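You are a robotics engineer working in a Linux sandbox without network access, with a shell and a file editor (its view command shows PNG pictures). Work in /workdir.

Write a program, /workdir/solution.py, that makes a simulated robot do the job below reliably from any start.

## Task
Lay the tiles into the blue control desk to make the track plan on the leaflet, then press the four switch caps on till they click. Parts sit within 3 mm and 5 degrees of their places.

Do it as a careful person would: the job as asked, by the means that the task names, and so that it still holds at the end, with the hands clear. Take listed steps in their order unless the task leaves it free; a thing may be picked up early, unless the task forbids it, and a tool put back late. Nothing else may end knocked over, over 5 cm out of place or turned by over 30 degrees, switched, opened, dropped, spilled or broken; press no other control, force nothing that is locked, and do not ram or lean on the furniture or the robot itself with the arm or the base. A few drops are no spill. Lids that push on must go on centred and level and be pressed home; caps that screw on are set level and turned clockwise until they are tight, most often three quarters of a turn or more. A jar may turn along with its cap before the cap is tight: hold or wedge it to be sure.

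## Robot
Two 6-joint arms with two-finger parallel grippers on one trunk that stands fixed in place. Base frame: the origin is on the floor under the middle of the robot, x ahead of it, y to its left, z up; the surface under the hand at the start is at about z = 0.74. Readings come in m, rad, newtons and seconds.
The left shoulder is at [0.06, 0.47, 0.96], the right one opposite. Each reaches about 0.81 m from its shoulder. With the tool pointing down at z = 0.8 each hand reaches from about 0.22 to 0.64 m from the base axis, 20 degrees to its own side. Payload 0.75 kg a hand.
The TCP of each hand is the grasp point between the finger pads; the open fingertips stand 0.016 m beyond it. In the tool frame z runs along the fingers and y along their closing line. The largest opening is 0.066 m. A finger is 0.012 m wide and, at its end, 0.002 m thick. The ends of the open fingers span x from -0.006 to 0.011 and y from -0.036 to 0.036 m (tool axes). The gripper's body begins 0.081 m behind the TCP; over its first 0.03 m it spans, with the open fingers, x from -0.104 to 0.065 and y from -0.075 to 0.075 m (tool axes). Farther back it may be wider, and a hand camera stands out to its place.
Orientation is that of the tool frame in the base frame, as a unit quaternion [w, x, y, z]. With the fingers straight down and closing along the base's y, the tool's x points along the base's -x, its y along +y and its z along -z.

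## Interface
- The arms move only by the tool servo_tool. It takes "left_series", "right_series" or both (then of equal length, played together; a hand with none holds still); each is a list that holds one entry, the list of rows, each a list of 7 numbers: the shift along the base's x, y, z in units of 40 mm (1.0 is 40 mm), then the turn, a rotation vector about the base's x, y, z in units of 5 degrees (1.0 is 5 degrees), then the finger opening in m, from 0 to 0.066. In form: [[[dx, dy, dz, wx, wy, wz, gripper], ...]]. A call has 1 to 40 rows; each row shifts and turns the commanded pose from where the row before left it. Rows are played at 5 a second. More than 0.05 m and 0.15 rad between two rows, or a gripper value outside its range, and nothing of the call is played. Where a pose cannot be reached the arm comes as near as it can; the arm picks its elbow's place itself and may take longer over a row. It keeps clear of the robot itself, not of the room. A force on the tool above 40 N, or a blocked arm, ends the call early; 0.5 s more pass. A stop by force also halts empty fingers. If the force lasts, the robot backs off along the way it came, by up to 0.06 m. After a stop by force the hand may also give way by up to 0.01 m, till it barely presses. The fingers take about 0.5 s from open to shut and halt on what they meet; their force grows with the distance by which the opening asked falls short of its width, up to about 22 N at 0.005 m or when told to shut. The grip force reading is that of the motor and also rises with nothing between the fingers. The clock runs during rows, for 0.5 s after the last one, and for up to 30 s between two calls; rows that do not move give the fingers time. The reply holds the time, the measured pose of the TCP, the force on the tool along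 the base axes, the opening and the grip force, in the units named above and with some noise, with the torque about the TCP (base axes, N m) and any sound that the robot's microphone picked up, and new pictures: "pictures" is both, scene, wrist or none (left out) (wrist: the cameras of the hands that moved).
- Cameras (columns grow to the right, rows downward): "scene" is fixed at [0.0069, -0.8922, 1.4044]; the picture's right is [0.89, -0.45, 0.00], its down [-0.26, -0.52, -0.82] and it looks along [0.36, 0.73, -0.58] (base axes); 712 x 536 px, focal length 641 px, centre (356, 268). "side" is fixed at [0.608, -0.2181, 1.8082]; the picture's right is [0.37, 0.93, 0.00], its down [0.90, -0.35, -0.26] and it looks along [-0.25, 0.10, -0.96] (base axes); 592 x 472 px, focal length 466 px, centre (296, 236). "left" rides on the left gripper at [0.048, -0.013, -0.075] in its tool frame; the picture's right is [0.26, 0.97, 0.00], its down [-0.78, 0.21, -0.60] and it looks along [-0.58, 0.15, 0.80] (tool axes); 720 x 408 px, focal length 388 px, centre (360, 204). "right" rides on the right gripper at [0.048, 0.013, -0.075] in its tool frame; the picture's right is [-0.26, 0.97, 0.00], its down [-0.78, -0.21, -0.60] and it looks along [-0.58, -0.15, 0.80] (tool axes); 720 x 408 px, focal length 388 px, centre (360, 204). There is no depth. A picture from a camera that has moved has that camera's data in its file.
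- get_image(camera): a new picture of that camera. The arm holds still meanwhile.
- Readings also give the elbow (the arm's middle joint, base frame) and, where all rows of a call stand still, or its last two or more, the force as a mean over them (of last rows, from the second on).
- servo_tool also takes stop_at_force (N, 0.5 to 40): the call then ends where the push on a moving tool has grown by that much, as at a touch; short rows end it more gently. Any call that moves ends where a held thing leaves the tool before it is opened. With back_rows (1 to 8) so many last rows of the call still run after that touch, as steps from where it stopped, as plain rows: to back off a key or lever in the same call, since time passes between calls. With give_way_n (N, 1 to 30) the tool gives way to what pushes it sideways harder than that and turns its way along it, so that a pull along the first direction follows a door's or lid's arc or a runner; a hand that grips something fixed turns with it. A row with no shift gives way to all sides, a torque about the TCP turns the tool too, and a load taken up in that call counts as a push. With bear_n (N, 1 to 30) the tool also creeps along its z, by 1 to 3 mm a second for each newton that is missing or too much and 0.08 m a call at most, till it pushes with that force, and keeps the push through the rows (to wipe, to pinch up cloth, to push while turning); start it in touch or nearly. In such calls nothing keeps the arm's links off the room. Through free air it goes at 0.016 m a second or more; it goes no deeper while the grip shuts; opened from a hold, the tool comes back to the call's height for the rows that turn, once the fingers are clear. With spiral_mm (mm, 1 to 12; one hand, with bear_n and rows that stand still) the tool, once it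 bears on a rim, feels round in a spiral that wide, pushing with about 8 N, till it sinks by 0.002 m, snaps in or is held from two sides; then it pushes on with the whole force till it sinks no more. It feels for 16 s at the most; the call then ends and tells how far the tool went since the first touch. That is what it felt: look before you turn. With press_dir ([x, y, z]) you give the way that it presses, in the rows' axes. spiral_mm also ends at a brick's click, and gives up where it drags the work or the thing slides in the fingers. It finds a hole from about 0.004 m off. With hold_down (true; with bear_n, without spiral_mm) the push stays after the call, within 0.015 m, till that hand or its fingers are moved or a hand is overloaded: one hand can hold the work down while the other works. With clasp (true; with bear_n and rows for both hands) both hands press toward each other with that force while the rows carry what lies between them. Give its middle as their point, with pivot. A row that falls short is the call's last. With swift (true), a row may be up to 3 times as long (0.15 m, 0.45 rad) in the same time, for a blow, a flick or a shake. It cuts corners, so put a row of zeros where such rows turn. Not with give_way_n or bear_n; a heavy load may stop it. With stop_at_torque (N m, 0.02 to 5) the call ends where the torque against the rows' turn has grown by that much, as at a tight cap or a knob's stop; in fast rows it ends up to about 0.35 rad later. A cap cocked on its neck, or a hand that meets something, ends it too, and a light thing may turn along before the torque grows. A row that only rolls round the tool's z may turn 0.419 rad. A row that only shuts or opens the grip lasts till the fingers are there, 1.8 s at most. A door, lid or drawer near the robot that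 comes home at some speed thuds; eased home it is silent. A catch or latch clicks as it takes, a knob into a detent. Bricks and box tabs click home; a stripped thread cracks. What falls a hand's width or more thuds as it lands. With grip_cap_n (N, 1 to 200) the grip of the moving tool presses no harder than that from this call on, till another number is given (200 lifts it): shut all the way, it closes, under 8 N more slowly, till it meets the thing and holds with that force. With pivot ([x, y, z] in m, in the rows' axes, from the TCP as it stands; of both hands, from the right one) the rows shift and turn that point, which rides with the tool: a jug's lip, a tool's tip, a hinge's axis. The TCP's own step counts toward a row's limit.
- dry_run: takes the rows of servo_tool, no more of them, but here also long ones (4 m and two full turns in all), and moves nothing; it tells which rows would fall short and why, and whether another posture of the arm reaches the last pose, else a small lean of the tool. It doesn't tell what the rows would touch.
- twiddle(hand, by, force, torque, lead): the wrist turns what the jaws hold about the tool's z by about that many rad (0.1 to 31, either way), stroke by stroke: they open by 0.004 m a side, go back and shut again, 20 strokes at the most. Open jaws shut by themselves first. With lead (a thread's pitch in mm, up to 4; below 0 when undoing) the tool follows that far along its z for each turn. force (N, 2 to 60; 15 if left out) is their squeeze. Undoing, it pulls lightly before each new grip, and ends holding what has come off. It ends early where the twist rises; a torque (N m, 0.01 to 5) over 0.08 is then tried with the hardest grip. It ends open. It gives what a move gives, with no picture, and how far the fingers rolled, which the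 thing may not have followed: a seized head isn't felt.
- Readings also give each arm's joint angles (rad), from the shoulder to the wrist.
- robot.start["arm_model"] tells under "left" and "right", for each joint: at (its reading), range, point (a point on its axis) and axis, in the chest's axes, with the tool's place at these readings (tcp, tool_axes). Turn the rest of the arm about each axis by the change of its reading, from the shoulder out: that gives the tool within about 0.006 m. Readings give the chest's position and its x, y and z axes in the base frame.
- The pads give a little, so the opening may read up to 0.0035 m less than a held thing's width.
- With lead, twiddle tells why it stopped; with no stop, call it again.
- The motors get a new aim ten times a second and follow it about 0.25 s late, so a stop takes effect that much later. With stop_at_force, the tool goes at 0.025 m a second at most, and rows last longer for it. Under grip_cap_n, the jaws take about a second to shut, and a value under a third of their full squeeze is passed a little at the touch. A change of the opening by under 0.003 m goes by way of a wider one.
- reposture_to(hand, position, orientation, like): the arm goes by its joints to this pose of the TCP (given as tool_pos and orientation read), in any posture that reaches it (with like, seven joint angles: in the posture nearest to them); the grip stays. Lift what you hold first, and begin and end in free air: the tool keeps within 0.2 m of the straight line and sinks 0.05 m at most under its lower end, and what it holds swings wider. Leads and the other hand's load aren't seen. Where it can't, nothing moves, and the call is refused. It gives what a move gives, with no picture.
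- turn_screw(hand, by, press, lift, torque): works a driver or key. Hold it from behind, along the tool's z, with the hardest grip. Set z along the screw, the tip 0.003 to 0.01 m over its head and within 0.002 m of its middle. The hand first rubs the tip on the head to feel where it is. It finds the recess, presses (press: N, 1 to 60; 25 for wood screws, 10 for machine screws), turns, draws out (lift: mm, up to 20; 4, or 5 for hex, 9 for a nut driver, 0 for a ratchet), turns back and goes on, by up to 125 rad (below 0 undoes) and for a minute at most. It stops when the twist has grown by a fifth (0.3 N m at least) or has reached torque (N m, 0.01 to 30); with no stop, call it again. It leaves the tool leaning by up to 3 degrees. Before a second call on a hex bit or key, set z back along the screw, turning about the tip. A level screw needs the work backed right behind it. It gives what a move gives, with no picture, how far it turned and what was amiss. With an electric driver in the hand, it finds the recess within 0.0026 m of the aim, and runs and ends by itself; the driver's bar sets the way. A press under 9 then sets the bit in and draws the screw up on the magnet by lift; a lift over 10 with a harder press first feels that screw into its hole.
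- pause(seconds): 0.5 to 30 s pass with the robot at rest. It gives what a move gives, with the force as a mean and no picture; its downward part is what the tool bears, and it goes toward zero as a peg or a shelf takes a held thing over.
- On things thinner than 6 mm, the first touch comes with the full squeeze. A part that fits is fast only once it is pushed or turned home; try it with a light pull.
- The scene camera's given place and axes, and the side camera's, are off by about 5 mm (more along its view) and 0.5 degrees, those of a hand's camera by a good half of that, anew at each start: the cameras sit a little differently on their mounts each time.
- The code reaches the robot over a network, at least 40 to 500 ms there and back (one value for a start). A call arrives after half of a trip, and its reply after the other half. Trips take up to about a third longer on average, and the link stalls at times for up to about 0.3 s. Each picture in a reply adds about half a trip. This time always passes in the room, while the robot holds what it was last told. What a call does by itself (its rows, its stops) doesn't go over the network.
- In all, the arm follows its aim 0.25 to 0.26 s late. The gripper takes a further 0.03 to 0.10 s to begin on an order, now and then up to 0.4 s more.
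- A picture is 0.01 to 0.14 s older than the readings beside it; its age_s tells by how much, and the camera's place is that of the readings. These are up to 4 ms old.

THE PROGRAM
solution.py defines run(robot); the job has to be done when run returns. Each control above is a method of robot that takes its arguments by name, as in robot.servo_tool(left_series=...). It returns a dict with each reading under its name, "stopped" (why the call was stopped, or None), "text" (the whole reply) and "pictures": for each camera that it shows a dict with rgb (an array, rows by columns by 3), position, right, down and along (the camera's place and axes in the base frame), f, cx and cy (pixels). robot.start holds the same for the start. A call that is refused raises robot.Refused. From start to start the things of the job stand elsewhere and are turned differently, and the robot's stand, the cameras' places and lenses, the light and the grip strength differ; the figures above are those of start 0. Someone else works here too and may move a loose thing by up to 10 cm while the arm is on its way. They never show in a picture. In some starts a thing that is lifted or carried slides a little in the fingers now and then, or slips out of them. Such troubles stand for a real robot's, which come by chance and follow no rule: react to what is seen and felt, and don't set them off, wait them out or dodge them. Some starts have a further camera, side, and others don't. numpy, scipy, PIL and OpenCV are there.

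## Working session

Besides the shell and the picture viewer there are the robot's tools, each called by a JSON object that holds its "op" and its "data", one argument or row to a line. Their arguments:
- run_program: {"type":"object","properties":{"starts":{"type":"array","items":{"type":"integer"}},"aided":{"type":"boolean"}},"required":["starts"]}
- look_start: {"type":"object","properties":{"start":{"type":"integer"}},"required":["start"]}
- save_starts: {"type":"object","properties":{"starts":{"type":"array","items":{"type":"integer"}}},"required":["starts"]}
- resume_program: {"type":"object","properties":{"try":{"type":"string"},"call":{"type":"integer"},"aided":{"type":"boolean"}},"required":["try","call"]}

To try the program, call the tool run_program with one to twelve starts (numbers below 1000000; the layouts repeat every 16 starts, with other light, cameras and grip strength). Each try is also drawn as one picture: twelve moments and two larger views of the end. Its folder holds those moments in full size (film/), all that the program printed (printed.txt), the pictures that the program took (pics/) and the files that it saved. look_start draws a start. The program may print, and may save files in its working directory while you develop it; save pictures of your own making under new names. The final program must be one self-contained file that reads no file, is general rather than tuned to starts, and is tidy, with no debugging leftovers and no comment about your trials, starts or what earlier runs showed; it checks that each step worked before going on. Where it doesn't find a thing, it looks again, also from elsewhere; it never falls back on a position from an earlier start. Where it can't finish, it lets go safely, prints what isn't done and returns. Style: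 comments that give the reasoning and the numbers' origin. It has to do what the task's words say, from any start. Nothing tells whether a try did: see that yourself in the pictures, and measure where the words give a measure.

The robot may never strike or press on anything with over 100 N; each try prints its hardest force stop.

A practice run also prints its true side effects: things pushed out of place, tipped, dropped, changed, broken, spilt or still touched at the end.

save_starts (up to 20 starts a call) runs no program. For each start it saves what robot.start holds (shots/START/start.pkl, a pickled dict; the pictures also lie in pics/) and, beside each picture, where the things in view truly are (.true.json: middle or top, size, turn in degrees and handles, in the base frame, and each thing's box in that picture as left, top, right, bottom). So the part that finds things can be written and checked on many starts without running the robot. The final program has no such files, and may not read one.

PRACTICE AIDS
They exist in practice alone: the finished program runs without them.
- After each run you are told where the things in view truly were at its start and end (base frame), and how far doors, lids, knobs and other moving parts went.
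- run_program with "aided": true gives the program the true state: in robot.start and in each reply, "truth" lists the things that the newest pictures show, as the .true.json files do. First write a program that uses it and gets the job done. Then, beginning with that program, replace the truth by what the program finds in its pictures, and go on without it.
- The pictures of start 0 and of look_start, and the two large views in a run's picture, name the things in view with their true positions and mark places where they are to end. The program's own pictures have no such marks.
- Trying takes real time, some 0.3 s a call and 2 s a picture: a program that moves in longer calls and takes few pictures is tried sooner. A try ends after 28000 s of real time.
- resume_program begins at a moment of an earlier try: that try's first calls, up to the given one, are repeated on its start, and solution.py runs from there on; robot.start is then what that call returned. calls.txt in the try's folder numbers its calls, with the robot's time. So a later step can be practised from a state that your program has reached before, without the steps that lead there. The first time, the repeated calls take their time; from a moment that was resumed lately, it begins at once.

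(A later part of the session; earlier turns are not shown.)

```bash
cd /workdir && wc -l src/*.py devtail.py && cat build.sh && cat sm.sh
```

```text
   48 src/00_head.py
  138 src/10_geom.py
  176 src/20_edges.py
   60 src/30_models.py
  203 src/35_parts.py
   77 src/40_calib.py
   94 src/50_room.py
  280 src/60_arm.py
  335 src/70_scene.py
  121 src/80_plan.py
  247 src/90_job.py
   36 devtail.py
 1815 total
#!/bin/bash
# build.sh [final]
cd /workdir
if [ "$1" = final ]; then cat src/*.py | grep -v '# DEV$' > solution.py; else cat src/*.py devtail.py $1 > solution.py; fi
python3 -c "import ast;ast.parse(open('solution.py').read())" && wc -l solution.py
#!/bin/bash
# sm.sh RUN: unusual events
for d in runs/$1_start*; do echo "--- $d $(tail -1 $d/dbg.txt) relays $(grep -c '== step.* [1-9]$' $d/dbg.txt) rubs $(grep -c RUB $d/dbg.txt) snaps $(grep -c snap $d/dbg.txt)"; grep -E '!!|HALTED|AMISS|width ([0-9]|1[0-5]|[23][0-9]|4[0-2]|4[6-9]|[56][0-9])\.|measure.* None' $d/dbg.txt | grep -v "None \['heard: snap'\]" | cut -c1-${3:-210} | head -${2:-8}; done
```

```bash
cd /workdir && cat src/00_head.py src/10_geom.py src/20_edges.py
```

```text
"""Lay twelve tiles into the control desk and press the four switch caps on.

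The arms' readings are several degrees off, so the hand cameras calibrate them:
every picture of the desk, of a loose part or of the fingers refines one model of
joint offsets and camera mounts.  Each part is then measured where it lies, measured
again in the fingers, set into its place and checked there in a picture.

Lengths are in metres and angles in radians.  A pose is a 4 x 4 matrix; unless told
otherwise it maps a thing's own frame into the base frame.  The frame of a part or of
the desk lies in the middle of its top face, with z up.
"""
import contextlib
import itertools
import math

import cv2
import numpy as np
from scipy.spatial.transform import Rotation

MM = 0.001
DEG = math.pi / 180
UP = np.array([0.0, 0.0, 1.0])
HANDS = ("left", "right")
TABLE_Z = 0.74                      # given in the task

# Sizes of the kit, measured in close pictures of the hand cameras.
PITCH = 46 * MM                     # from pocket to pocket
POCKET_HALF = 18.5 * MM             # a tile's foot has 0.5 mm of play and a 2 mm chamfer
DESK_HALF = np.array([106.0, 83.0]) * MM
DESK_TOP = TABLE_Z + 26 * MM
PIN_HEIGHT = 20 * MM                # of the switches' pins over the desk
TILE_HALF = 22.5 * MM
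TILE_HEIGHT = 22 * MM
TILE_SEAT = 10.5 * MM               # a laid tile's top over the desk; its wide head stays outside
CAP_RADIUS = 10 * MM
CAP_DISC = 6.12 * MM                # radius of the grey disc on a cap's top
CAP_HEIGHT = 16 * MM
CAP_SEAT = 27 * MM                  # a pressed cap's top over the desk

# The leaflet's plan in the order of its steps: back, middle and front row, each from
# left to right.  The desk's x runs to the right and its y away from the yellow strip.
# Each entry is a tile's kind and how many quarter turns it lies from PRINTS.
PLAN = (
    (("buffer stop", 2), ("platform", 0), ("curve", 1), ("engine shed", 1)),
    (("signal", 0), ("points", 0), ("points", 2), ("mirrored points", 0)),
    (("blank", 0), ("curve", 3), ("straight", 0), ("turntable", 0)),
)
CAP_PLAN = (("black cap", 1, 1), ("black cap", 1, 2), ("black cap", 1, 3), ("green cap", 2, 3))


# ---------------------------------------------------------------- poses

def rot_y(angle):
    c, s = math.cos(angle), math.sin(angle)
    return np.array([[c, 0, s], [0, 1, 0], [-s, 0, c]])


def rot_z(angle):
    c, s = math.cos(angle), math.sin(angle)
    return np.array([[c, -s, 0], [s, c, 0], [0, 0, 1]])


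def make_pose(rotation=None, position=(0, 0, 0)):
    pose = np.eye(4)
    if rotation is not None:
        pose[:3, :3] = rotation
    pose[:3, 3] = position
    return pose


def level_pose(x, y, z, yaw=0.0):
    return make_pose(rot_z(yaw), (x, y, z))


def invert(pose):
    return make_pose(pose[:3, :3].T, -pose[:3, :3].T @ pose[:3, 3])


def apply(pose, points):
    return np.asarray(points) @ pose[:3, :3].T + pose[:3, 3]


def shifted(pose, shift):
    return make_pose(pose[:3, :3], pose[:3, 3] + shift)


def from_vector(vector):
    """The pose of six numbers: a shift and a rotation vector."""
    return make_pose(cv2.Rodrigues(np.array(vector[3:6], float))[0], vector[:3])


def to_vector(pose):
    return np.r_[pose[:3, 3], Rotation.from_matrix(pose[:3, :3]).as_rotvec()]


def yaw_of(pose):
    return math.atan2(pose[1, 0] - pose[0, 1], pose[0, 0] + pose[1, 1])


def tilt_of(pose):
    return math.acos(np.clip(pose[2, 2], -1, 1))


def wrap(angle, period=2 * math.pi):
    return (angle + period / 2) % period - period / 2


def apart(a, b):
    """How far two poses lie from each other, seen from above."""
    return math.hypot(*(a[:2, 3] - b[:2, 3]))


def turn_between(a, b):
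    return np.linalg.norm(to_vector(invert(a) @ b)[3:])


def adjoint(pose):
    """Carries a small motion (shift, turn) from the pose's own frame into its parent's."""
    rotation = pose[:3, :3]
    x, y, z = pose[:3, 3]
    matrix = np.zeros((6, 6))
    matrix[:3, :3] = matrix[3:, 3:] = rotation
    matrix[:3, 3:] = np.array([[0, -z, y], [z, 0, -x], [-y, x, 0]]) @ rotation
    return matrix


# ---------------------------------------------------------------- kinematics

class Chain:
    """One arm: waist, shoulder, elbow and a wrist whose three axes meet in a point.

    Angles are counted as on the right arm; three of the left arm's axes are mirrored.
    """

    def __init__(self, start, hand):
        model = start["arm_model"][hand]
        self.signs = np.array([-1, 1, 1, -1, 1, -1]) if hand == "left" else np.ones(6)
        shoulder, elbow, wrist = (np.array(model["point"][i]) for i in (1, 3, 5))
        self.shoulder = shoulder + np.round(start["chest position"], 3)
        self.upper = np.linalg.norm(elbow - shoulder)
        self.fore = np.linalg.norm(wrist - elbow)
        self.hand = np.linalg.norm(model["tcp"] - wrist)
        at = self.angles(model["at"])
        forward, _, up = rot_z(-at[0]) @ (elbow - shoulder)
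        self.crank = math.atan2(forward, up) - at[1]    # the upper arm is L-shaped
        self.low, self.high = np.delete(np.array(model["range"]), 2, axis=0).T

    def angles(self, reading):
        """The third of the seven readings belongs to no real joint."""
        return np.delete(np.array(reading, float), 2) * self.signs

    def links(self, q):
        """The tool's pose and, for each joint, a point on its axis and the axis."""
        waist = rot_z(q[0])
        elbow = self.shoulder + waist @ rot_y(q[1] + self.crank)[:, 2] * self.upper
        fore = waist @ rot_y(q[1] + q[2]) @ rot_z(q[3])
        wrist = elbow + fore[:, 2] * self.fore
        tool = fore @ rot_y(q[4]) @ rot_z(q[5])
        points = np.array([self.shoulder, self.shoulder, elbow, wrist, wrist, wrist])
        axes = np.array([UP, waist[:, 1], waist[:, 1], fore[:, 2], fore[:, 1], tool[:, 2]])
        return make_pose(tool, wrist + tool[:, 2] * self.hand), points, axes

    def forward(self, q):
        return self.links(q)[0]

    def jacobian(self, q, point):
        """How a point of the tool's frame shifts, and how the tool turns, with each joint."""
        tool, pivots, axes = self.links(q)
        return np.c_[np.cross(axes, apply(tool, point) - pivots), axes].T

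    def inverse(self, tools):
        """Joint angles, elbow up, for one or many poses; out of reach, the elbow is straight."""
        x, y, z = np.moveaxis(tools[..., :3, 3] - tools[..., :3, 2] * self.hand - self.shoulder, -1, 0)
        cosine = (x * x + y * y + z * z - self.upper ** 2 - self.fore ** 2) / (2 * self.upper * self.fore)
        bend = np.arccos(np.clip(cosine, -1, 1))
        waist = np.arctan2(y, x)
        shoulder = (np.arctan2(np.hypot(x, y), z) - self.crank
                    - np.arctan2(self.fore * np.sin(bend), self.upper + self.fore * np.cos(bend)))
        elbow = bend + self.crank
        # The rows of the tool's rotation, taken into the forearm's frame.
        x, y, z = np.moveaxis(tools[..., :3, :3], (-2, -1), (0, 1))
        x, y = x * np.cos(waist) + y * np.sin(waist), y * np.cos(waist) - x * np.sin(waist)
        pitch = shoulder + elbow
        x, z = x * np.cos(pitch) - z * np.sin(pitch), z * np.cos(pitch) + x * np.sin(pitch)
        return np.stack([waist, shoulder, elbow, np.arctan2(y[2], x[2]),
                         np.arccos(np.clip(z[2], -1, 1)), np.arctan2(z[1], -z[0])], axis=-1)


# ---------------------------------------------------------------- pictures and edges
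# A thing's outline is an array of samples.  Each row holds a point, the edge's direction
# and four weights.  Three are on red, green and blue: the weighted sum is higher on the left
# of the edge than on its right, so a shape that stands out is drawn counterclockwise.  The
# fourth tells how much any other change of colour counts, for edges before unknown ground.

def line_edge(a, b, weights, step=1.5 * MM):
    a, b = np.array(a, float), np.array(b, float)
    length = np.linalg.norm(b - a)
    count = max(1, round(length / step))
    shares = np.arange(1, count + 1)[:, None] / (count + 1)
    return np.hstack([a + shares * (b - a), np.tile(np.r_[(b - a) / length, weights], (count, 1))])


def polygon_edges(corners, z, weights, step=1.5 * MM):
    corners = [(x, y, z) for x, y in corners]
    return np.vstack([line_edge(a, b, weights, step) for a, b in zip(corners, corners[1:] + corners[:1])])


def moved_edges(pose, edges):
    return np.c_[apply(pose, edges[:, :3]), edges[:, 3:6] @ pose[:3, :3].T, edges[:, 6:]]


def disc(radius, centre=(0, 0)):
    angles = np.arange(0, 360, 10) * DEG
    return np.c_[np.cos(angles), np.sin(angles)] * radius + centre


def box(x0, x1, y0, y1):
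    return np.array([(x0, y0), (x1, y0), (x1, y1), (x0, y1)], float)


def square(half):
    return box(-half, half, -half, half)


def sample(image, pixels):
    """The image at an array of (column, row) places, shaped rows x columns x 2."""
    pixels = np.clip(pixels, -9, 9999).astype(np.float32)
    return cv2.remap(image, pixels, None, cv2.INTER_LINEAR, borderMode=cv2.BORDER_REPLICATE)


class View:
    """One picture.  For a hand's camera it also keeps the joint angles it was taken at."""

    def __init__(self, picture, hand=None, q=None, opening=None):
        self.rgb = cv2.GaussianBlur(np.asarray(picture["rgb"], np.float32), (0, 0), 0.7)
        self.focal = picture["f"]
        self.centre = np.array([picture["cx"], picture["cy"]]) - 0.5
        axes = np.array([picture["right"], picture["down"], picture["along"]]).T
        self.camera = make_pose(Rotation.from_matrix(axes).as_matrix(), picture["position"])
        self.hand, self.q, self.opening = hand, q, opening
        self.uncover()

    def uncover(self):
        self.clear = np.zeros(self.rgb.shape[:2], np.uint8)
        self.clear[3:-3, 3:-3] = 1

    def cover(self, points, margin):
        """Leave out the polygon through points (camera frame), widened by some pixels."""
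        polygon = [np.round(self.project(points)).astype(np.int32)]
        cv2.fillPoly(self.clear, polygon, 0)
        cv2.polylines(self.clear, polygon, True, 0, 2 * margin)

    def project(self, points):
        return points[..., :2] / np.maximum(points[..., 2:], MM) * self.focal + self.centre

    def pixels_of(self, points):
        return self.project(apply(invert(self.camera), points))

    def shows(self, pixels):
        rows, columns = self.clear.shape
        return self.clear[np.clip(pixels[..., 1] + 0.5, 0, rows - 1).astype(int),
                          np.clip(pixels[..., 0] + 0.5, 0, columns - 1).astype(int)] > 0

    def from_above(self, area, z, cell):
        """The picture redrawn on a level plane: colours, where they are valid, and places."""
        x0, x1, y0, y1 = area
        x, y = np.meshgrid(np.arange(x0, x1, cell), np.arange(y0, y1, cell))
        places = np.dstack([x, y, np.full_like(x, z)])
        pixels = self.pixels_of(places)
        return sample(self.rgb, pixels), self.shows(pixels), places

    def normals(self, edges, pose):
        """Where samples fall in the picture, and the unit steps to their left."""
        points = apply(pose, edges[:, :3])
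        pixels = self.project(points)
        along = self.project(points + edges[:, 3:6] @ pose[:3, :3].T * 1e-5) - pixels
        along /= np.linalg.norm(along, axis=1, keepdims=True) + 1e-12
        return pixels, np.c_[along[:, 1], -along[:, 0]]

    def find_edges(self, edges, pixels, normals, radius):
        """For each sample: how far off the edge lies, its strength, and its brighter side."""
        steps = np.arange(-radius - 3, radius + 4)
        colours = sample(self.rgb, pixels[:, None] + steps[:, None] * normals[:, None])
        change = colours[:, 2:] - colours[:, :-2]
        slope = np.maximum(np.einsum("nsc,nc->ns", change, edges[:, 6:9]), abs(change).max(2) * edges[:, 9:])
        inner = slope[:, 2:-2]
        peaks = inner * (inner >= slope[:, 1:-3]) * (inner >= slope[:, 3:-1])
        peaks = peaks * (1 - 0.5 * (steps[3:-3] / (radius + 0.5)) ** 2)
        row, best = np.arange(len(edges)), peaks.argmax(1) + 2
        around = np.arange(-2, 3)
        hump = np.maximum(slope[row[:, None], best[:, None] + around] - 0.4 * slope[row, best, None], 1e-9)
        left, right = colours[row, best + 3].sum(1) + 10, colours[row, best - 1].sum(1) + 10
        return steps[best + 1] + hump @ around / hump.sum(1), peaks.max(1), (left - right) / (left + right)


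MIN_CONTRAST = 7            # grey levels over two pixels; the grain stays under it
BLOOM = (0.6, 0.15)         # pixels by which full white spreads over black: mean and spread


class Fit:
    """An outline fitted to a view.  Its pose is given in the camera's frame.

    spread tells how far the pose may stray from the guess, along and about its own axes.
    quality is the share of the visible samples that lie on an edge, and merit ranks rival fits.
    """

    def __init__(self, view, edges, guess, spread, radii, start=None):
        self.pose, self.info = guess if start is None else start, np.zeros((6, 6))
        self.quality, self.visible, self.count, self.merit = 0.0, 0.0, 0, -math.inf
        prior = np.diag(1 / np.r_[spread, BLOOM[1]] ** 2)
        bloom = BLOOM[0]
        for radius in radii:
            pixels, normals = view.normals(edges, self.pose)
            shown = view.shows(pixels)
            if shown.sum() < 8:
                return
            pixels, normals, points = pixels[shown], normals[shown], edges[shown, :3]
            offset, strength, brighter = view.find_edges(edges[shown], pixels, normals, radius)
            found = pixels + normals * offset[:, None]
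            for step in range(4):
                seen = apply(self.pose, points)
                miss = ((found - view.project(seen)) * normals).sum(1) + bloom * brighter
                slope = np.c_[normals, -(normals * seen[:, :2]).sum(1) / seen[:, 2]]
                slope = slope * view.focal / seen[:, 2:] @ self.pose[:3, :3]
                jacobian = np.c_[slope, np.cross(points, slope), -brighter]
                # Neighbouring samples share their errors: each counts as good to half a pixel.
                weight = 4 * (strength > MIN_CONTRAST) / (1 + (miss / max(0.8, radius * 0.6 ** step)) ** 2) ** 2
                info = jacobian.T @ (jacobian * weight[:, None])
                pull = np.r_[to_vector(invert(self.pose) @ guess), BLOOM[0] - bloom]
                change = np.linalg.solve(info + prior, jacobian.T @ (weight * miss) + prior @ pull)
                self.pose, bloom = self.pose @ from_vector(change), bloom + change[6]
        self.info = info[:6, :6] - np.outer(info[6, :6], info[6, :6]) / (info[6, 6] + prior[6, 6])
        self.count = int(((strength > MIN_CONTRAST) & (abs(miss) < 1.0)).sum())
        self.quality, self.visible = self.count / shown.sum(), shown.mean()
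        self.merit = self.count * self.quality / (1 + pull @ prior @ pull / 300)


def search_fit(view, edges, guess, spread, enough=0.8, tries=12, radii=(12, 6, 3, 2)):
    """The best of several fits that begin at the guess or around it, and look near or far."""
    random = np.random.default_rng(0)
    best = Fit(view, edges, guess, spread, radii)
    for turn in range(tries):
        if best.quality >= enough:
            break
        start = guess @ from_vector(random.normal(size=6) * spread * min(turn, 1))
        fit = Fit(view, edges, guess, spread, radii if turn % 2 else (4, 3, 2, 2), start)
        best = max(best, fit, key=lambda fit: fit.merit)
    return best


def spread_of(shift, height, tilt, turn):
    """A spread for Fit from millimetres and degrees."""
    return np.array([shift * MM, shift * MM, height * MM, tilt * DEG, tilt * DEG, turn * DEG])


def behind(eye, points, pose, half, height):
    """Which points a square block hides from the eye.  The block hangs under its pose."""
    to_block = invert(pose)
    eye, points = apply(to_block, eye), apply(to_block, points)
    ray = points - eye + 1e-12
    a, b = (np.array([-half, -half, -height]) - eye) / ray, (np.array([half, half, 0]) - eye) / ray
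    return np.minimum(a, b).max(1) < np.minimum(np.maximum(a, b).min(1), 1)
```

```bash
cd /workdir && cat src/30_models.py src/35_parts.py src/40_calib.py
```

```text
# ---------------------------------------------------------------- what things look like

def cell_pose(row, column):
    """A pocket's mouth in the desk's frame; row 0 is the back row."""
    return level_pose((column - 1.5) * PITCH, (1 - row) * PITCH, 0)


CELLS = list(itertools.product(range(3), range(4)))
PINS = [shifted(cell_pose(row, column), UP * PIN_HEIGHT) for _, row, column in CAP_PLAN]
STRIP = box(-60, 60, -81, -72) * MM         # the yellow strip along the desk's front
DESK_EDGES = np.vstack(
    [polygon_edges(square(1) * DESK_HALF, 0, (-0.7, 0, 0.8, 0), step=2.5 * MM),
     polygon_edges(STRIP, 0.3 * MM, (0.7, 0.3, -0.3, 0), step=2.5 * MM)]
    + [polygon_edges(square(POCKET_HALF) + cell_pose(*cell)[:2, 3], 0, (0.2, -0.3, -1, 0), step=2.5 * MM)
       for cell in CELLS])

# One finger in the tool's frame, in mm from its pad, traced in the hand camera's picture:
# down the far edge, over the tip, up the near edge and round the knuckle.
FINGER = np.array([(-32.5, 9, -74), (-11.55, 3, -14), (-1.05, 0, 16), (8.8, 0, 16), (8.8, 2.1, 16),
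                   (13.8, 12.85, -9), (19, 23.6, -34), (23, 27, -41), (23, 70, -41), (-32, 70, -74)]) * MM


def finger_outline(side, opening):
    return (FINGER + (0, opening / 2, 0)) * (1, side, 1)


def finger_edges(opening):
    edges = []
    for side in (1, -1):
        points, weights = finger_outline(side, opening), np.array([1, 1, 1, 0]) * side / 3
        edges += [line_edge(points[i], points[i + 1], weights, step=1.2 * MM) for i in (1, 2, 4)]
    return np.vstack(edges)


def find_desk(view, area, yaws):
    """The place in the area where the picture best matches a blue plate with dark pockets."""
    cell = 4 * MM
    colours, valid, places = view.from_above(area, DESK_TOP, cell)
    red, green, blue = np.moveaxis(colours + 8, 2, 0)
    wood = valid & (red > 1.3 * blue)
    is_blue = np.float32(valid & (blue > 1.15 * red) & (green > 1.05 * red))
    is_dark = np.float32(valid & (red < 0.55 * np.median(red[wood] if wood.any() else red)))
    u, v = np.meshgrid(*[np.arange(-38, 39) * cell] * 2)
    best_score, best = -math.inf, None
    for yaw in yaws:
        x, y = u * math.cos(yaw) + v * math.sin(yaw), v * math.cos(yaw) - u * math.sin(yaw)
        outside = np.maximum(abs(x) - DESK_HALF[0], abs(y) - DESK_HALF[1])
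        pockets = ((outside < -18 * MM) & (abs(wrap(x - PITCH / 2, PITCH)) < POCKET_HALF)
                   & (abs(wrap(y, PITCH)) < POCKET_HALF))
        strip = (abs(x) < STRIP[1, 0]) & (y > STRIP[0, 1]) & (y < STRIP[2, 1])
        plate = (outside < 0) & ~pockets & ~strip
        around = (outside > 8 * MM) & (outside < 25 * MM)
        pockets, strip, plate, around = (np.float32(m / m.sum()) for m in (pockets, strip, plate, around))
        score = (cv2.filter2D(is_blue, -1, plate - 0.5 * (around + pockets) - 0.3 * strip)
                 + cv2.filter2D(is_dark, -1, 0.3 * (pockets - around - strip)))
        if score.max() > best_score:
            best_score, best = score.max(), level_pose(*places.reshape(-1, 3)[score.argmax()], yaw)
    return best


# The tiles' prints, in mm.  An ink is given by its share of the ground's red, green and blue.
BLACK, HOLE = (0.3, 0.3, 0.32), (0.2, 0.2, 0.2)
RED, YELLOW, BLUE, GREEN = (1.03, 0.37, 0.37), (1.15, 0.92, 0.3), (0.39, 0.54, 0.9), (0.4, 0.7, 0.48)
TRACK = box(-23, 23, -3, 3)
CURVE = np.array([(-22.5, 3), (-22.5, -3), (-19.3, -3), (3, 19.3), (3, 22.5), (-3, 22.5)])
BRANCH = np.array([(-22.5, 3), (-22.5, -3), (-20.3, -3), (3, 20.3), (3, 22.5), (-3, 22.5)])
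PRINTS = {
    "blank": [],
    "straight": [(BLACK, TRACK)],
    "curve": [(BLACK, CURVE)],
    "buffer stop": [(BLACK, box(-23, 8, -3, 3)), (RED, box(8, 14, -11, 11))],
    "engine shed": [(BLACK, box(-23, -6, -3, 3)), (BLUE, box(-6, 18, -14, 14))],
    "platform": [(BLACK, TRACK), (YELLOW, box(-20, 20, 7, 18))],
    "signal": [(BLACK, TRACK), (BLACK, box(-12, 3, -13.7, -11.3)), (RED, disc(6.5, (9, -12.5)))],
    "points": [(BLACK, TRACK), (BLACK, BRANCH * (1, -1)), (HOLE, disc(5.7))],
    "mirrored points": [(BLACK, TRACK), (BLACK, BRANCH), (HOLE, disc(5.7))],
    "turntable": [(GREEN, disc(18.5)), ((1, 1, 1), disc(14)), (BLACK, box(-23, -6, -3, 3)), (HOLE, disc(5.7))],
}
SAME_AFTER = {"blank": 1, "straight": 2}        # quarter turns that leave a print as it was


def is_tile(kind):
    return kind in PRINTS


def height_of(kind):
    return TILE_HEIGHT if is_tile(kind) else CAP_HEIGHT


def half_of(kind):
    return TILE_HALF if is_tile(kind) else CAP_RADIUS


def ink_at(kind, places, blur):
    """A print's colours at an array of places on the tile, blurred over some mm."""
    image = np.ones((400, 400, 3), np.float32)          # 8 pixels to the mm
    for ink, corners in PRINTS[kind]:
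        cv2.fillPoly(image, [np.round(corners * 8 + 200).astype(np.int32)], ink)
    return sample(cv2.GaussianBlur(image, (0, 0), 8 * blur), places / MM * 8 + 200)


def print_edges(kind):
    """The edges within a print that no other ink covers.  The inks stand 0.4 mm proud."""
    if not PRINTS[kind]:
        return np.zeros((0, 10))
    edges = np.vstack([polygon_edges(corners * MM, 0.4 * MM * (ink != HOLE), np.zeros(4))
                       for ink, corners in PRINTS[kind]])
    aside = np.c_[-edges[:, 4], edges[:, 3]] * MM
    left, right = ink_at(kind, np.array([edges[:, :2] + aside, edges[:, :2] - aside]), 0.1)
    contrast = abs(left - right).sum(1, keepdims=True)
    edges[:, 6:9] = (left - right) / (contrast + 1e-9)
    return edges[(contrast[:, 0] > 0.8) & (abs(edges[:, :2]).max(1) < TILE_HALF - 1.5 * MM)]


TILE_OUTLINE = polygon_edges(square(TILE_HALF), 0, (0, 0.4, 0.6, 0.6))      # wood lacks green and blue
PRINT_EDGES = {kind: print_edges(kind) for kind in PRINTS}
TILE_GRID = np.dstack(np.meshgrid(*[np.linspace(-19.5, 19.5, 27) * MM] * 2, 0))
TILE_LOOKS = {(kind, turns): ink_at(kind, (TILE_GRID @ rot_z(turns * 90 * DEG))[..., :2], 0.9)
              for kind in PRINTS for turns in range(SAME_AFTER.get(kind, 4))}
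CAP_EDGES = polygon_edges(disc(CAP_DISC), 0, (1, 0, 0, 0))


def block_edges(half, top, bottom):
    """The upright and the lower edges of a square block."""
    weights = (0, 0, 0, 0.8)
    return np.vstack([line_edge((x, y, top), (x, y, bottom), weights, step=2.5 * MM) for x, y in square(half)]
                     + [polygon_edges(square(half), bottom, weights, step=2.5 * MM)])


TILE_BLOCKS = np.array([(22.5, 0, -9.6), (18, -9.6, -19)]) * MM       # head and foot: half width, top and bottom
TILE_EDGES = np.vstack([TILE_OUTLINE] + [block_edges(*block) for block in TILE_BLOCKS])


def tile_outline(kind, eye):
    """The edges of a tile that show to an eye at this place in the tile's frame."""
    edges = np.vstack([TILE_EDGES, PRINT_EDGES[kind]])
    for half, top, bottom in TILE_BLOCKS - np.array([1, 1, -1]) * 0.05 * MM:
        edges = edges[~behind(eye, edges[:, :3], level_pose(0, 0, top), half, top - bottom)]
    return edges


def cap_outline(pose):
    """A cap's edges when it has this pose in the camera's frame."""
    # Black and green are both poor in red.  A cap's outline runs round the far side of
    # its shoulder, which lies 2 mm under its top, and round the near side of its base.
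    eye = invert(pose)[:2, 3]
    dark = (-1, 0, 0, 0)
    shoulder, base = (polygon_edges(disc(CAP_RADIUS), z, dark) for z in (-2 * MM, -CAP_HEIGHT + 0.3 * MM))
    near = base[:, :2] @ eye > CAP_RADIUS ** 2
    edges = [CAP_EDGES, shoulder[~near], base[near]]
    for i in np.flatnonzero(near != np.roll(near, 1)):
        a, b = (shoulder[i], base[i]) if near[i] else (base[i], shoulder[i])
        edges.append(line_edge(a[:3], b[:3], dark))
    return np.vstack(edges)


LAST = []  # DEV
class Part:
    def __init__(self, kind, pose):
        self.kind, self.pose = kind, pose


# The goals: parts with their poses in the desk's frame.
TILE_GOALS = [Part(kind, cell_pose(row, column) @ level_pose(0, 0, TILE_SEAT, turns * 90 * DEG))
              for row, entries in enumerate(PLAN) for column, (kind, turns) in enumerate(entries)]
GOALS = TILE_GOALS + [Part(kind, shifted(cell_pose(row, column), UP * CAP_SEAT)) for kind, row, column in CAP_PLAN]


def like_poses(kind, pose):
    """The poses in which a part looks as it does in this one."""
    step = 90 * SAME_AFTER.get(kind, 4) if is_tile(kind) else 15
    return np.array([pose @ level_pose(0, 0, 0, turn * DEG) for turn in range(0, 360, step)])


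def lies_at(kind, pose, place, shift=2 * MM, turn=3.3 * DEG):
    """Whether a part lies that near a place: unless told, within two thirds of what the task allows."""
    offs = [to_vector(invert(like) @ pose) for like in like_poses(kind, place)]
    turns = slice(3, 6) if is_tile(kind) else slice(3, 5)
    return any(np.linalg.norm(off[:3]) < shift and np.linalg.norm(off[turns]) < turn for off in offs)


def name_tile(view, pose):
    """The tile whose print shows at this pose, turned as its print is; None if none does."""
    pixels = view.pixels_of(apply(pose, TILE_GRID))
    colours, shown = sample(view.rgb, pixels), view.shows(pixels)
    if shown.mean() < 0.5:
        return None
    colours = colours[shown]
    ground = np.median(colours[colours.min(1) >= np.percentile(colours.min(1), 60)], axis=0) + 1
    colours = (colours / ground).ravel()
    # The hand casts soft shadows: the light may vary over the tile as a quadratic.
    x, y = np.repeat(TILE_GRID[shown, :2] / TILE_HALF, 3, axis=0).T
    shades = np.c_[np.ones_like(x), x, y, x * x, x * y, y * y]
    misses = {}
    for key, look in TILE_LOOKS.items():
        lit = shades * look[shown].reshape(-1, 1)
        misses[key] = ((lit @ np.linalg.solve(lit.T @ lit, lit.T @ colours) - colours) ** 2).mean()
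    kind, turns = min(misses, key=misses.get)
    LAST[:] = kind, misses[kind, turns] ** 0.5, sorted(misses.values())[1] ** 0.5, ground.min() / ground.max()  # DEV
    best, second = np.sqrt(sorted(misses.values())[:2])
    if best > np.clip(0.75 * second, 0.11, 0.15) or ground.min() < 0.72 * ground.max():
        return None
    return Part(kind, pose @ level_pose(0, 0, 0, turns * 90 * DEG))


def name_cap(view, pose):
    """The cap that shows at this pose; None if there is no grey disc in a darker rim."""
    rings = np.array([np.c_[disc(radius), np.zeros(36)] for radius in (3.5 * MM, 8.2 * MM)])
    middle, rim = np.median(sample(view.rgb, view.pixels_of(apply(pose, rings))), axis=1)
    if rim[0] > 0.75 * middle[0] or middle.min() < 0.7 * middle.max():
        return None
    return Part("green cap" if rim[1] > 1.15 * max(rim[0], rim[2]) else "black cap", pose)


def peaks_of(score, floor, width):
    """The row and column of each place that beats the floor and its surroundings."""
    return map(tuple, np.argwhere((score > floor) & (score >= cv2.dilate(score, np.ones((width, width))))))


def find_tiles(view, area):
    """The level tiles on the table: squares of the right size that carry a known print."""
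    half = 15
    colours, valid, places = view.from_above(area, TABLE_Z + TILE_HEIGHT, TILE_HALF / half)
    light = np.log(colours @ np.float32([0, 0.4, 0.6]) + 10)
    slope_x, slope_y = (cv2.Sobel(light, -1, *order, scale=1 / 8) * valid for order in ((1, 0), (0, 1)))
    u, v = np.meshgrid(*[np.arange(-22, 23)] * 2)
    scores = []
    for yaw in np.arange(0, 90, 6) * DEG:
        sides = []
        for angle in yaw + np.arange(4) * 90 * DEG:
            c, s = math.cos(angle), math.sin(angle)
            line = np.maximum(1 - abs(u * c + v * s - half), 0) * (abs(v * c - u * s) < half - 1)
            inward = -(slope_x * c + slope_y * s) - abs(slope_y * c - slope_x * s)
            sides.append(cv2.filter2D(np.clip(inward / 0.06, 0, 1), -1, np.float32(line / line.sum())))
        scores.append(sum(sides) / 4)
    scores = np.array(scores)
    for peak in peaks_of(scores.max(0), 0.55, half):
        guess = level_pose(*places[peak], scores[:, peak[0], peak[1]].argmax() * 6 * DEG)
        fit = Fit(view, TILE_OUTLINE, invert(view.camera) @ guess, spread_of(3, 1, 0.3, 4), (6, 4, 2, 2))
        part = name_tile(view, view.camera @ fit.pose)
        if part and fit.quality > 0.55 and fit.visible > 0.85:
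            yield part


def find_caps(view, area):
    """The upright caps on the table: bright discs in dark rings."""
    colours, valid, places = view.from_above(area, TABLE_Z + CAP_HEIGHT, MM)
    light = np.log(colours[..., 0] + 10)
    u, v = np.meshgrid(*[np.arange(-10, 11)] * 2)
    radius, sector = np.hypot(u, v) * MM, np.arctan2(v, u) // (60 * DEG) % 6

    def mean_over(mask):
        return cv2.filter2D(light, -1, np.float32(mask / mask.sum()))

    rim = np.max([mean_over((abs(radius - 8.3 * MM) < MM) & (sector == i)) for i in range(6)], axis=0)
    for peak in peaks_of((mean_over(radius < 5.5 * MM) - rim) * valid, 0.15, 21):
        guess = invert(view.camera) @ level_pose(*places[peak])
        fit = Fit(view, cap_outline(guess), guess, spread_of(2, 1, 0.3, 0.1), (4, 2, 2))
        part = name_cap(view, view.camera @ fit.pose)
        if part and fit.quality > 0.65 and fit.visible > 0.75:
            yield part


# ---------------------------------------------------------------- calibration

class Calibration:
    """The joint offsets and camera mounts of both arms and the desk's pose, by least squares.

    The unknowns are, for each hand, six offsets and six numbers for its camera's mount,
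    and then the desk's x, y, z and yaw.
    """

    # Spreads after the task's figures: 2 to 6 degrees at the hand, some mm at its camera.
    ARM_SPREAD = np.r_[0.02, 0.02, 0.02, 0.05, 0.03, 0.06, 3 * MM, 3 * MM, 5 * MM, np.full(3, 0.35 * DEG)]
    DESK_SPREAD = np.array([50 * MM, 50 * MM, 1 * MM, 10 * DEG])
    WOBBLE = spread_of(0.3, 0.3, 0.12, 0.12)    # what this model leaves unexplained of a camera's pose

    def __init__(self, start, chains):
        self.chains = chains
        self.values = np.zeros(28)
        self.expected = np.zeros(28)
        self.sightings = []
        self.given_mounts = {
            hand: invert(chain.forward(chain.angles(start["arm_model"][hand]["at"])))
            @ View(start["pictures"][hand]).camera for hand, chain in chains.items()}

    @staticmethod
    def slots(hand):
        first = 12 * HANDS.index(hand)
        return slice(first, first + 6), slice(first + 6, first + 12)

    def offsets(self, hand):
        return self.values[self.slots(hand)[0]]

    def mount(self, hand):
        return self.given_mounts[hand] @ from_vector(self.values[self.slots(hand)[1]])

    def tool(self, hand, q):
        """Where the tool truly is when the joints read q."""
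        return self.chains[hand].forward(q + self.offsets(hand))

    @property
    def desk(self):
        return level_pose(*self.values[24:])

    def expect_desk(self, pose):
        self.values[24:] = self.expected[24:] = pose[0, 3], pose[1, 3], DESK_TOP, yaw_of(pose)

    def add(self, view, fit, of_desk):
        """Take in a fit of the desk, or else of the fingers."""
        carry = adjoint(invert(fit.pose)) * self.WOBBLE
        info = fit.info @ np.linalg.inv(np.eye(6) + carry @ carry.T @ fit.info)
        self.sightings.append((view.hand, view.q if of_desk else None, invert(fit.pose), info))
        for _ in range(8):
            if self.improve() < 0.5 * MM:
                break

    def improve(self):
        prior = 1 / np.r_[self.ARM_SPREAD, self.ARM_SPREAD, self.DESK_SPREAD] ** 2
        normal, gradient = np.diag(prior), prior * (self.values - self.expected)
        desk, mounts = self.desk, {hand: self.mount(hand) for hand in HANDS}
        for hand, q, seen, info in self.sightings:
            offset_slots, mount_slots = self.slots(hand)
            jacobian = np.zeros((6, 28))
            camera = mounts[hand]               # in the frame of what was seen
            if q is not None:
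                tool, points, axes = self.chains[hand].links(q + self.offsets(hand))
                camera = invert(desk) @ tool @ camera
                jacobian[:, offset_slots] = -adjoint(invert(desk)) @ np.c_[np.cross(points, axes), axes].T
                jacobian[:3, 24:27], jacobian[5, 27] = desk[:3, :3].T, 1
            jacobian[:, mount_slots] = -adjoint(camera)
            miss = to_vector(seen @ invert(camera))
            weighted = jacobian.T @ info / math.sqrt(1 + miss @ info @ miss / 25)
            normal += weighted @ jacobian
            gradient += weighted @ miss
        change = np.linalg.solve(normal, gradient)
        self.values -= change
        return abs(change).max()
```

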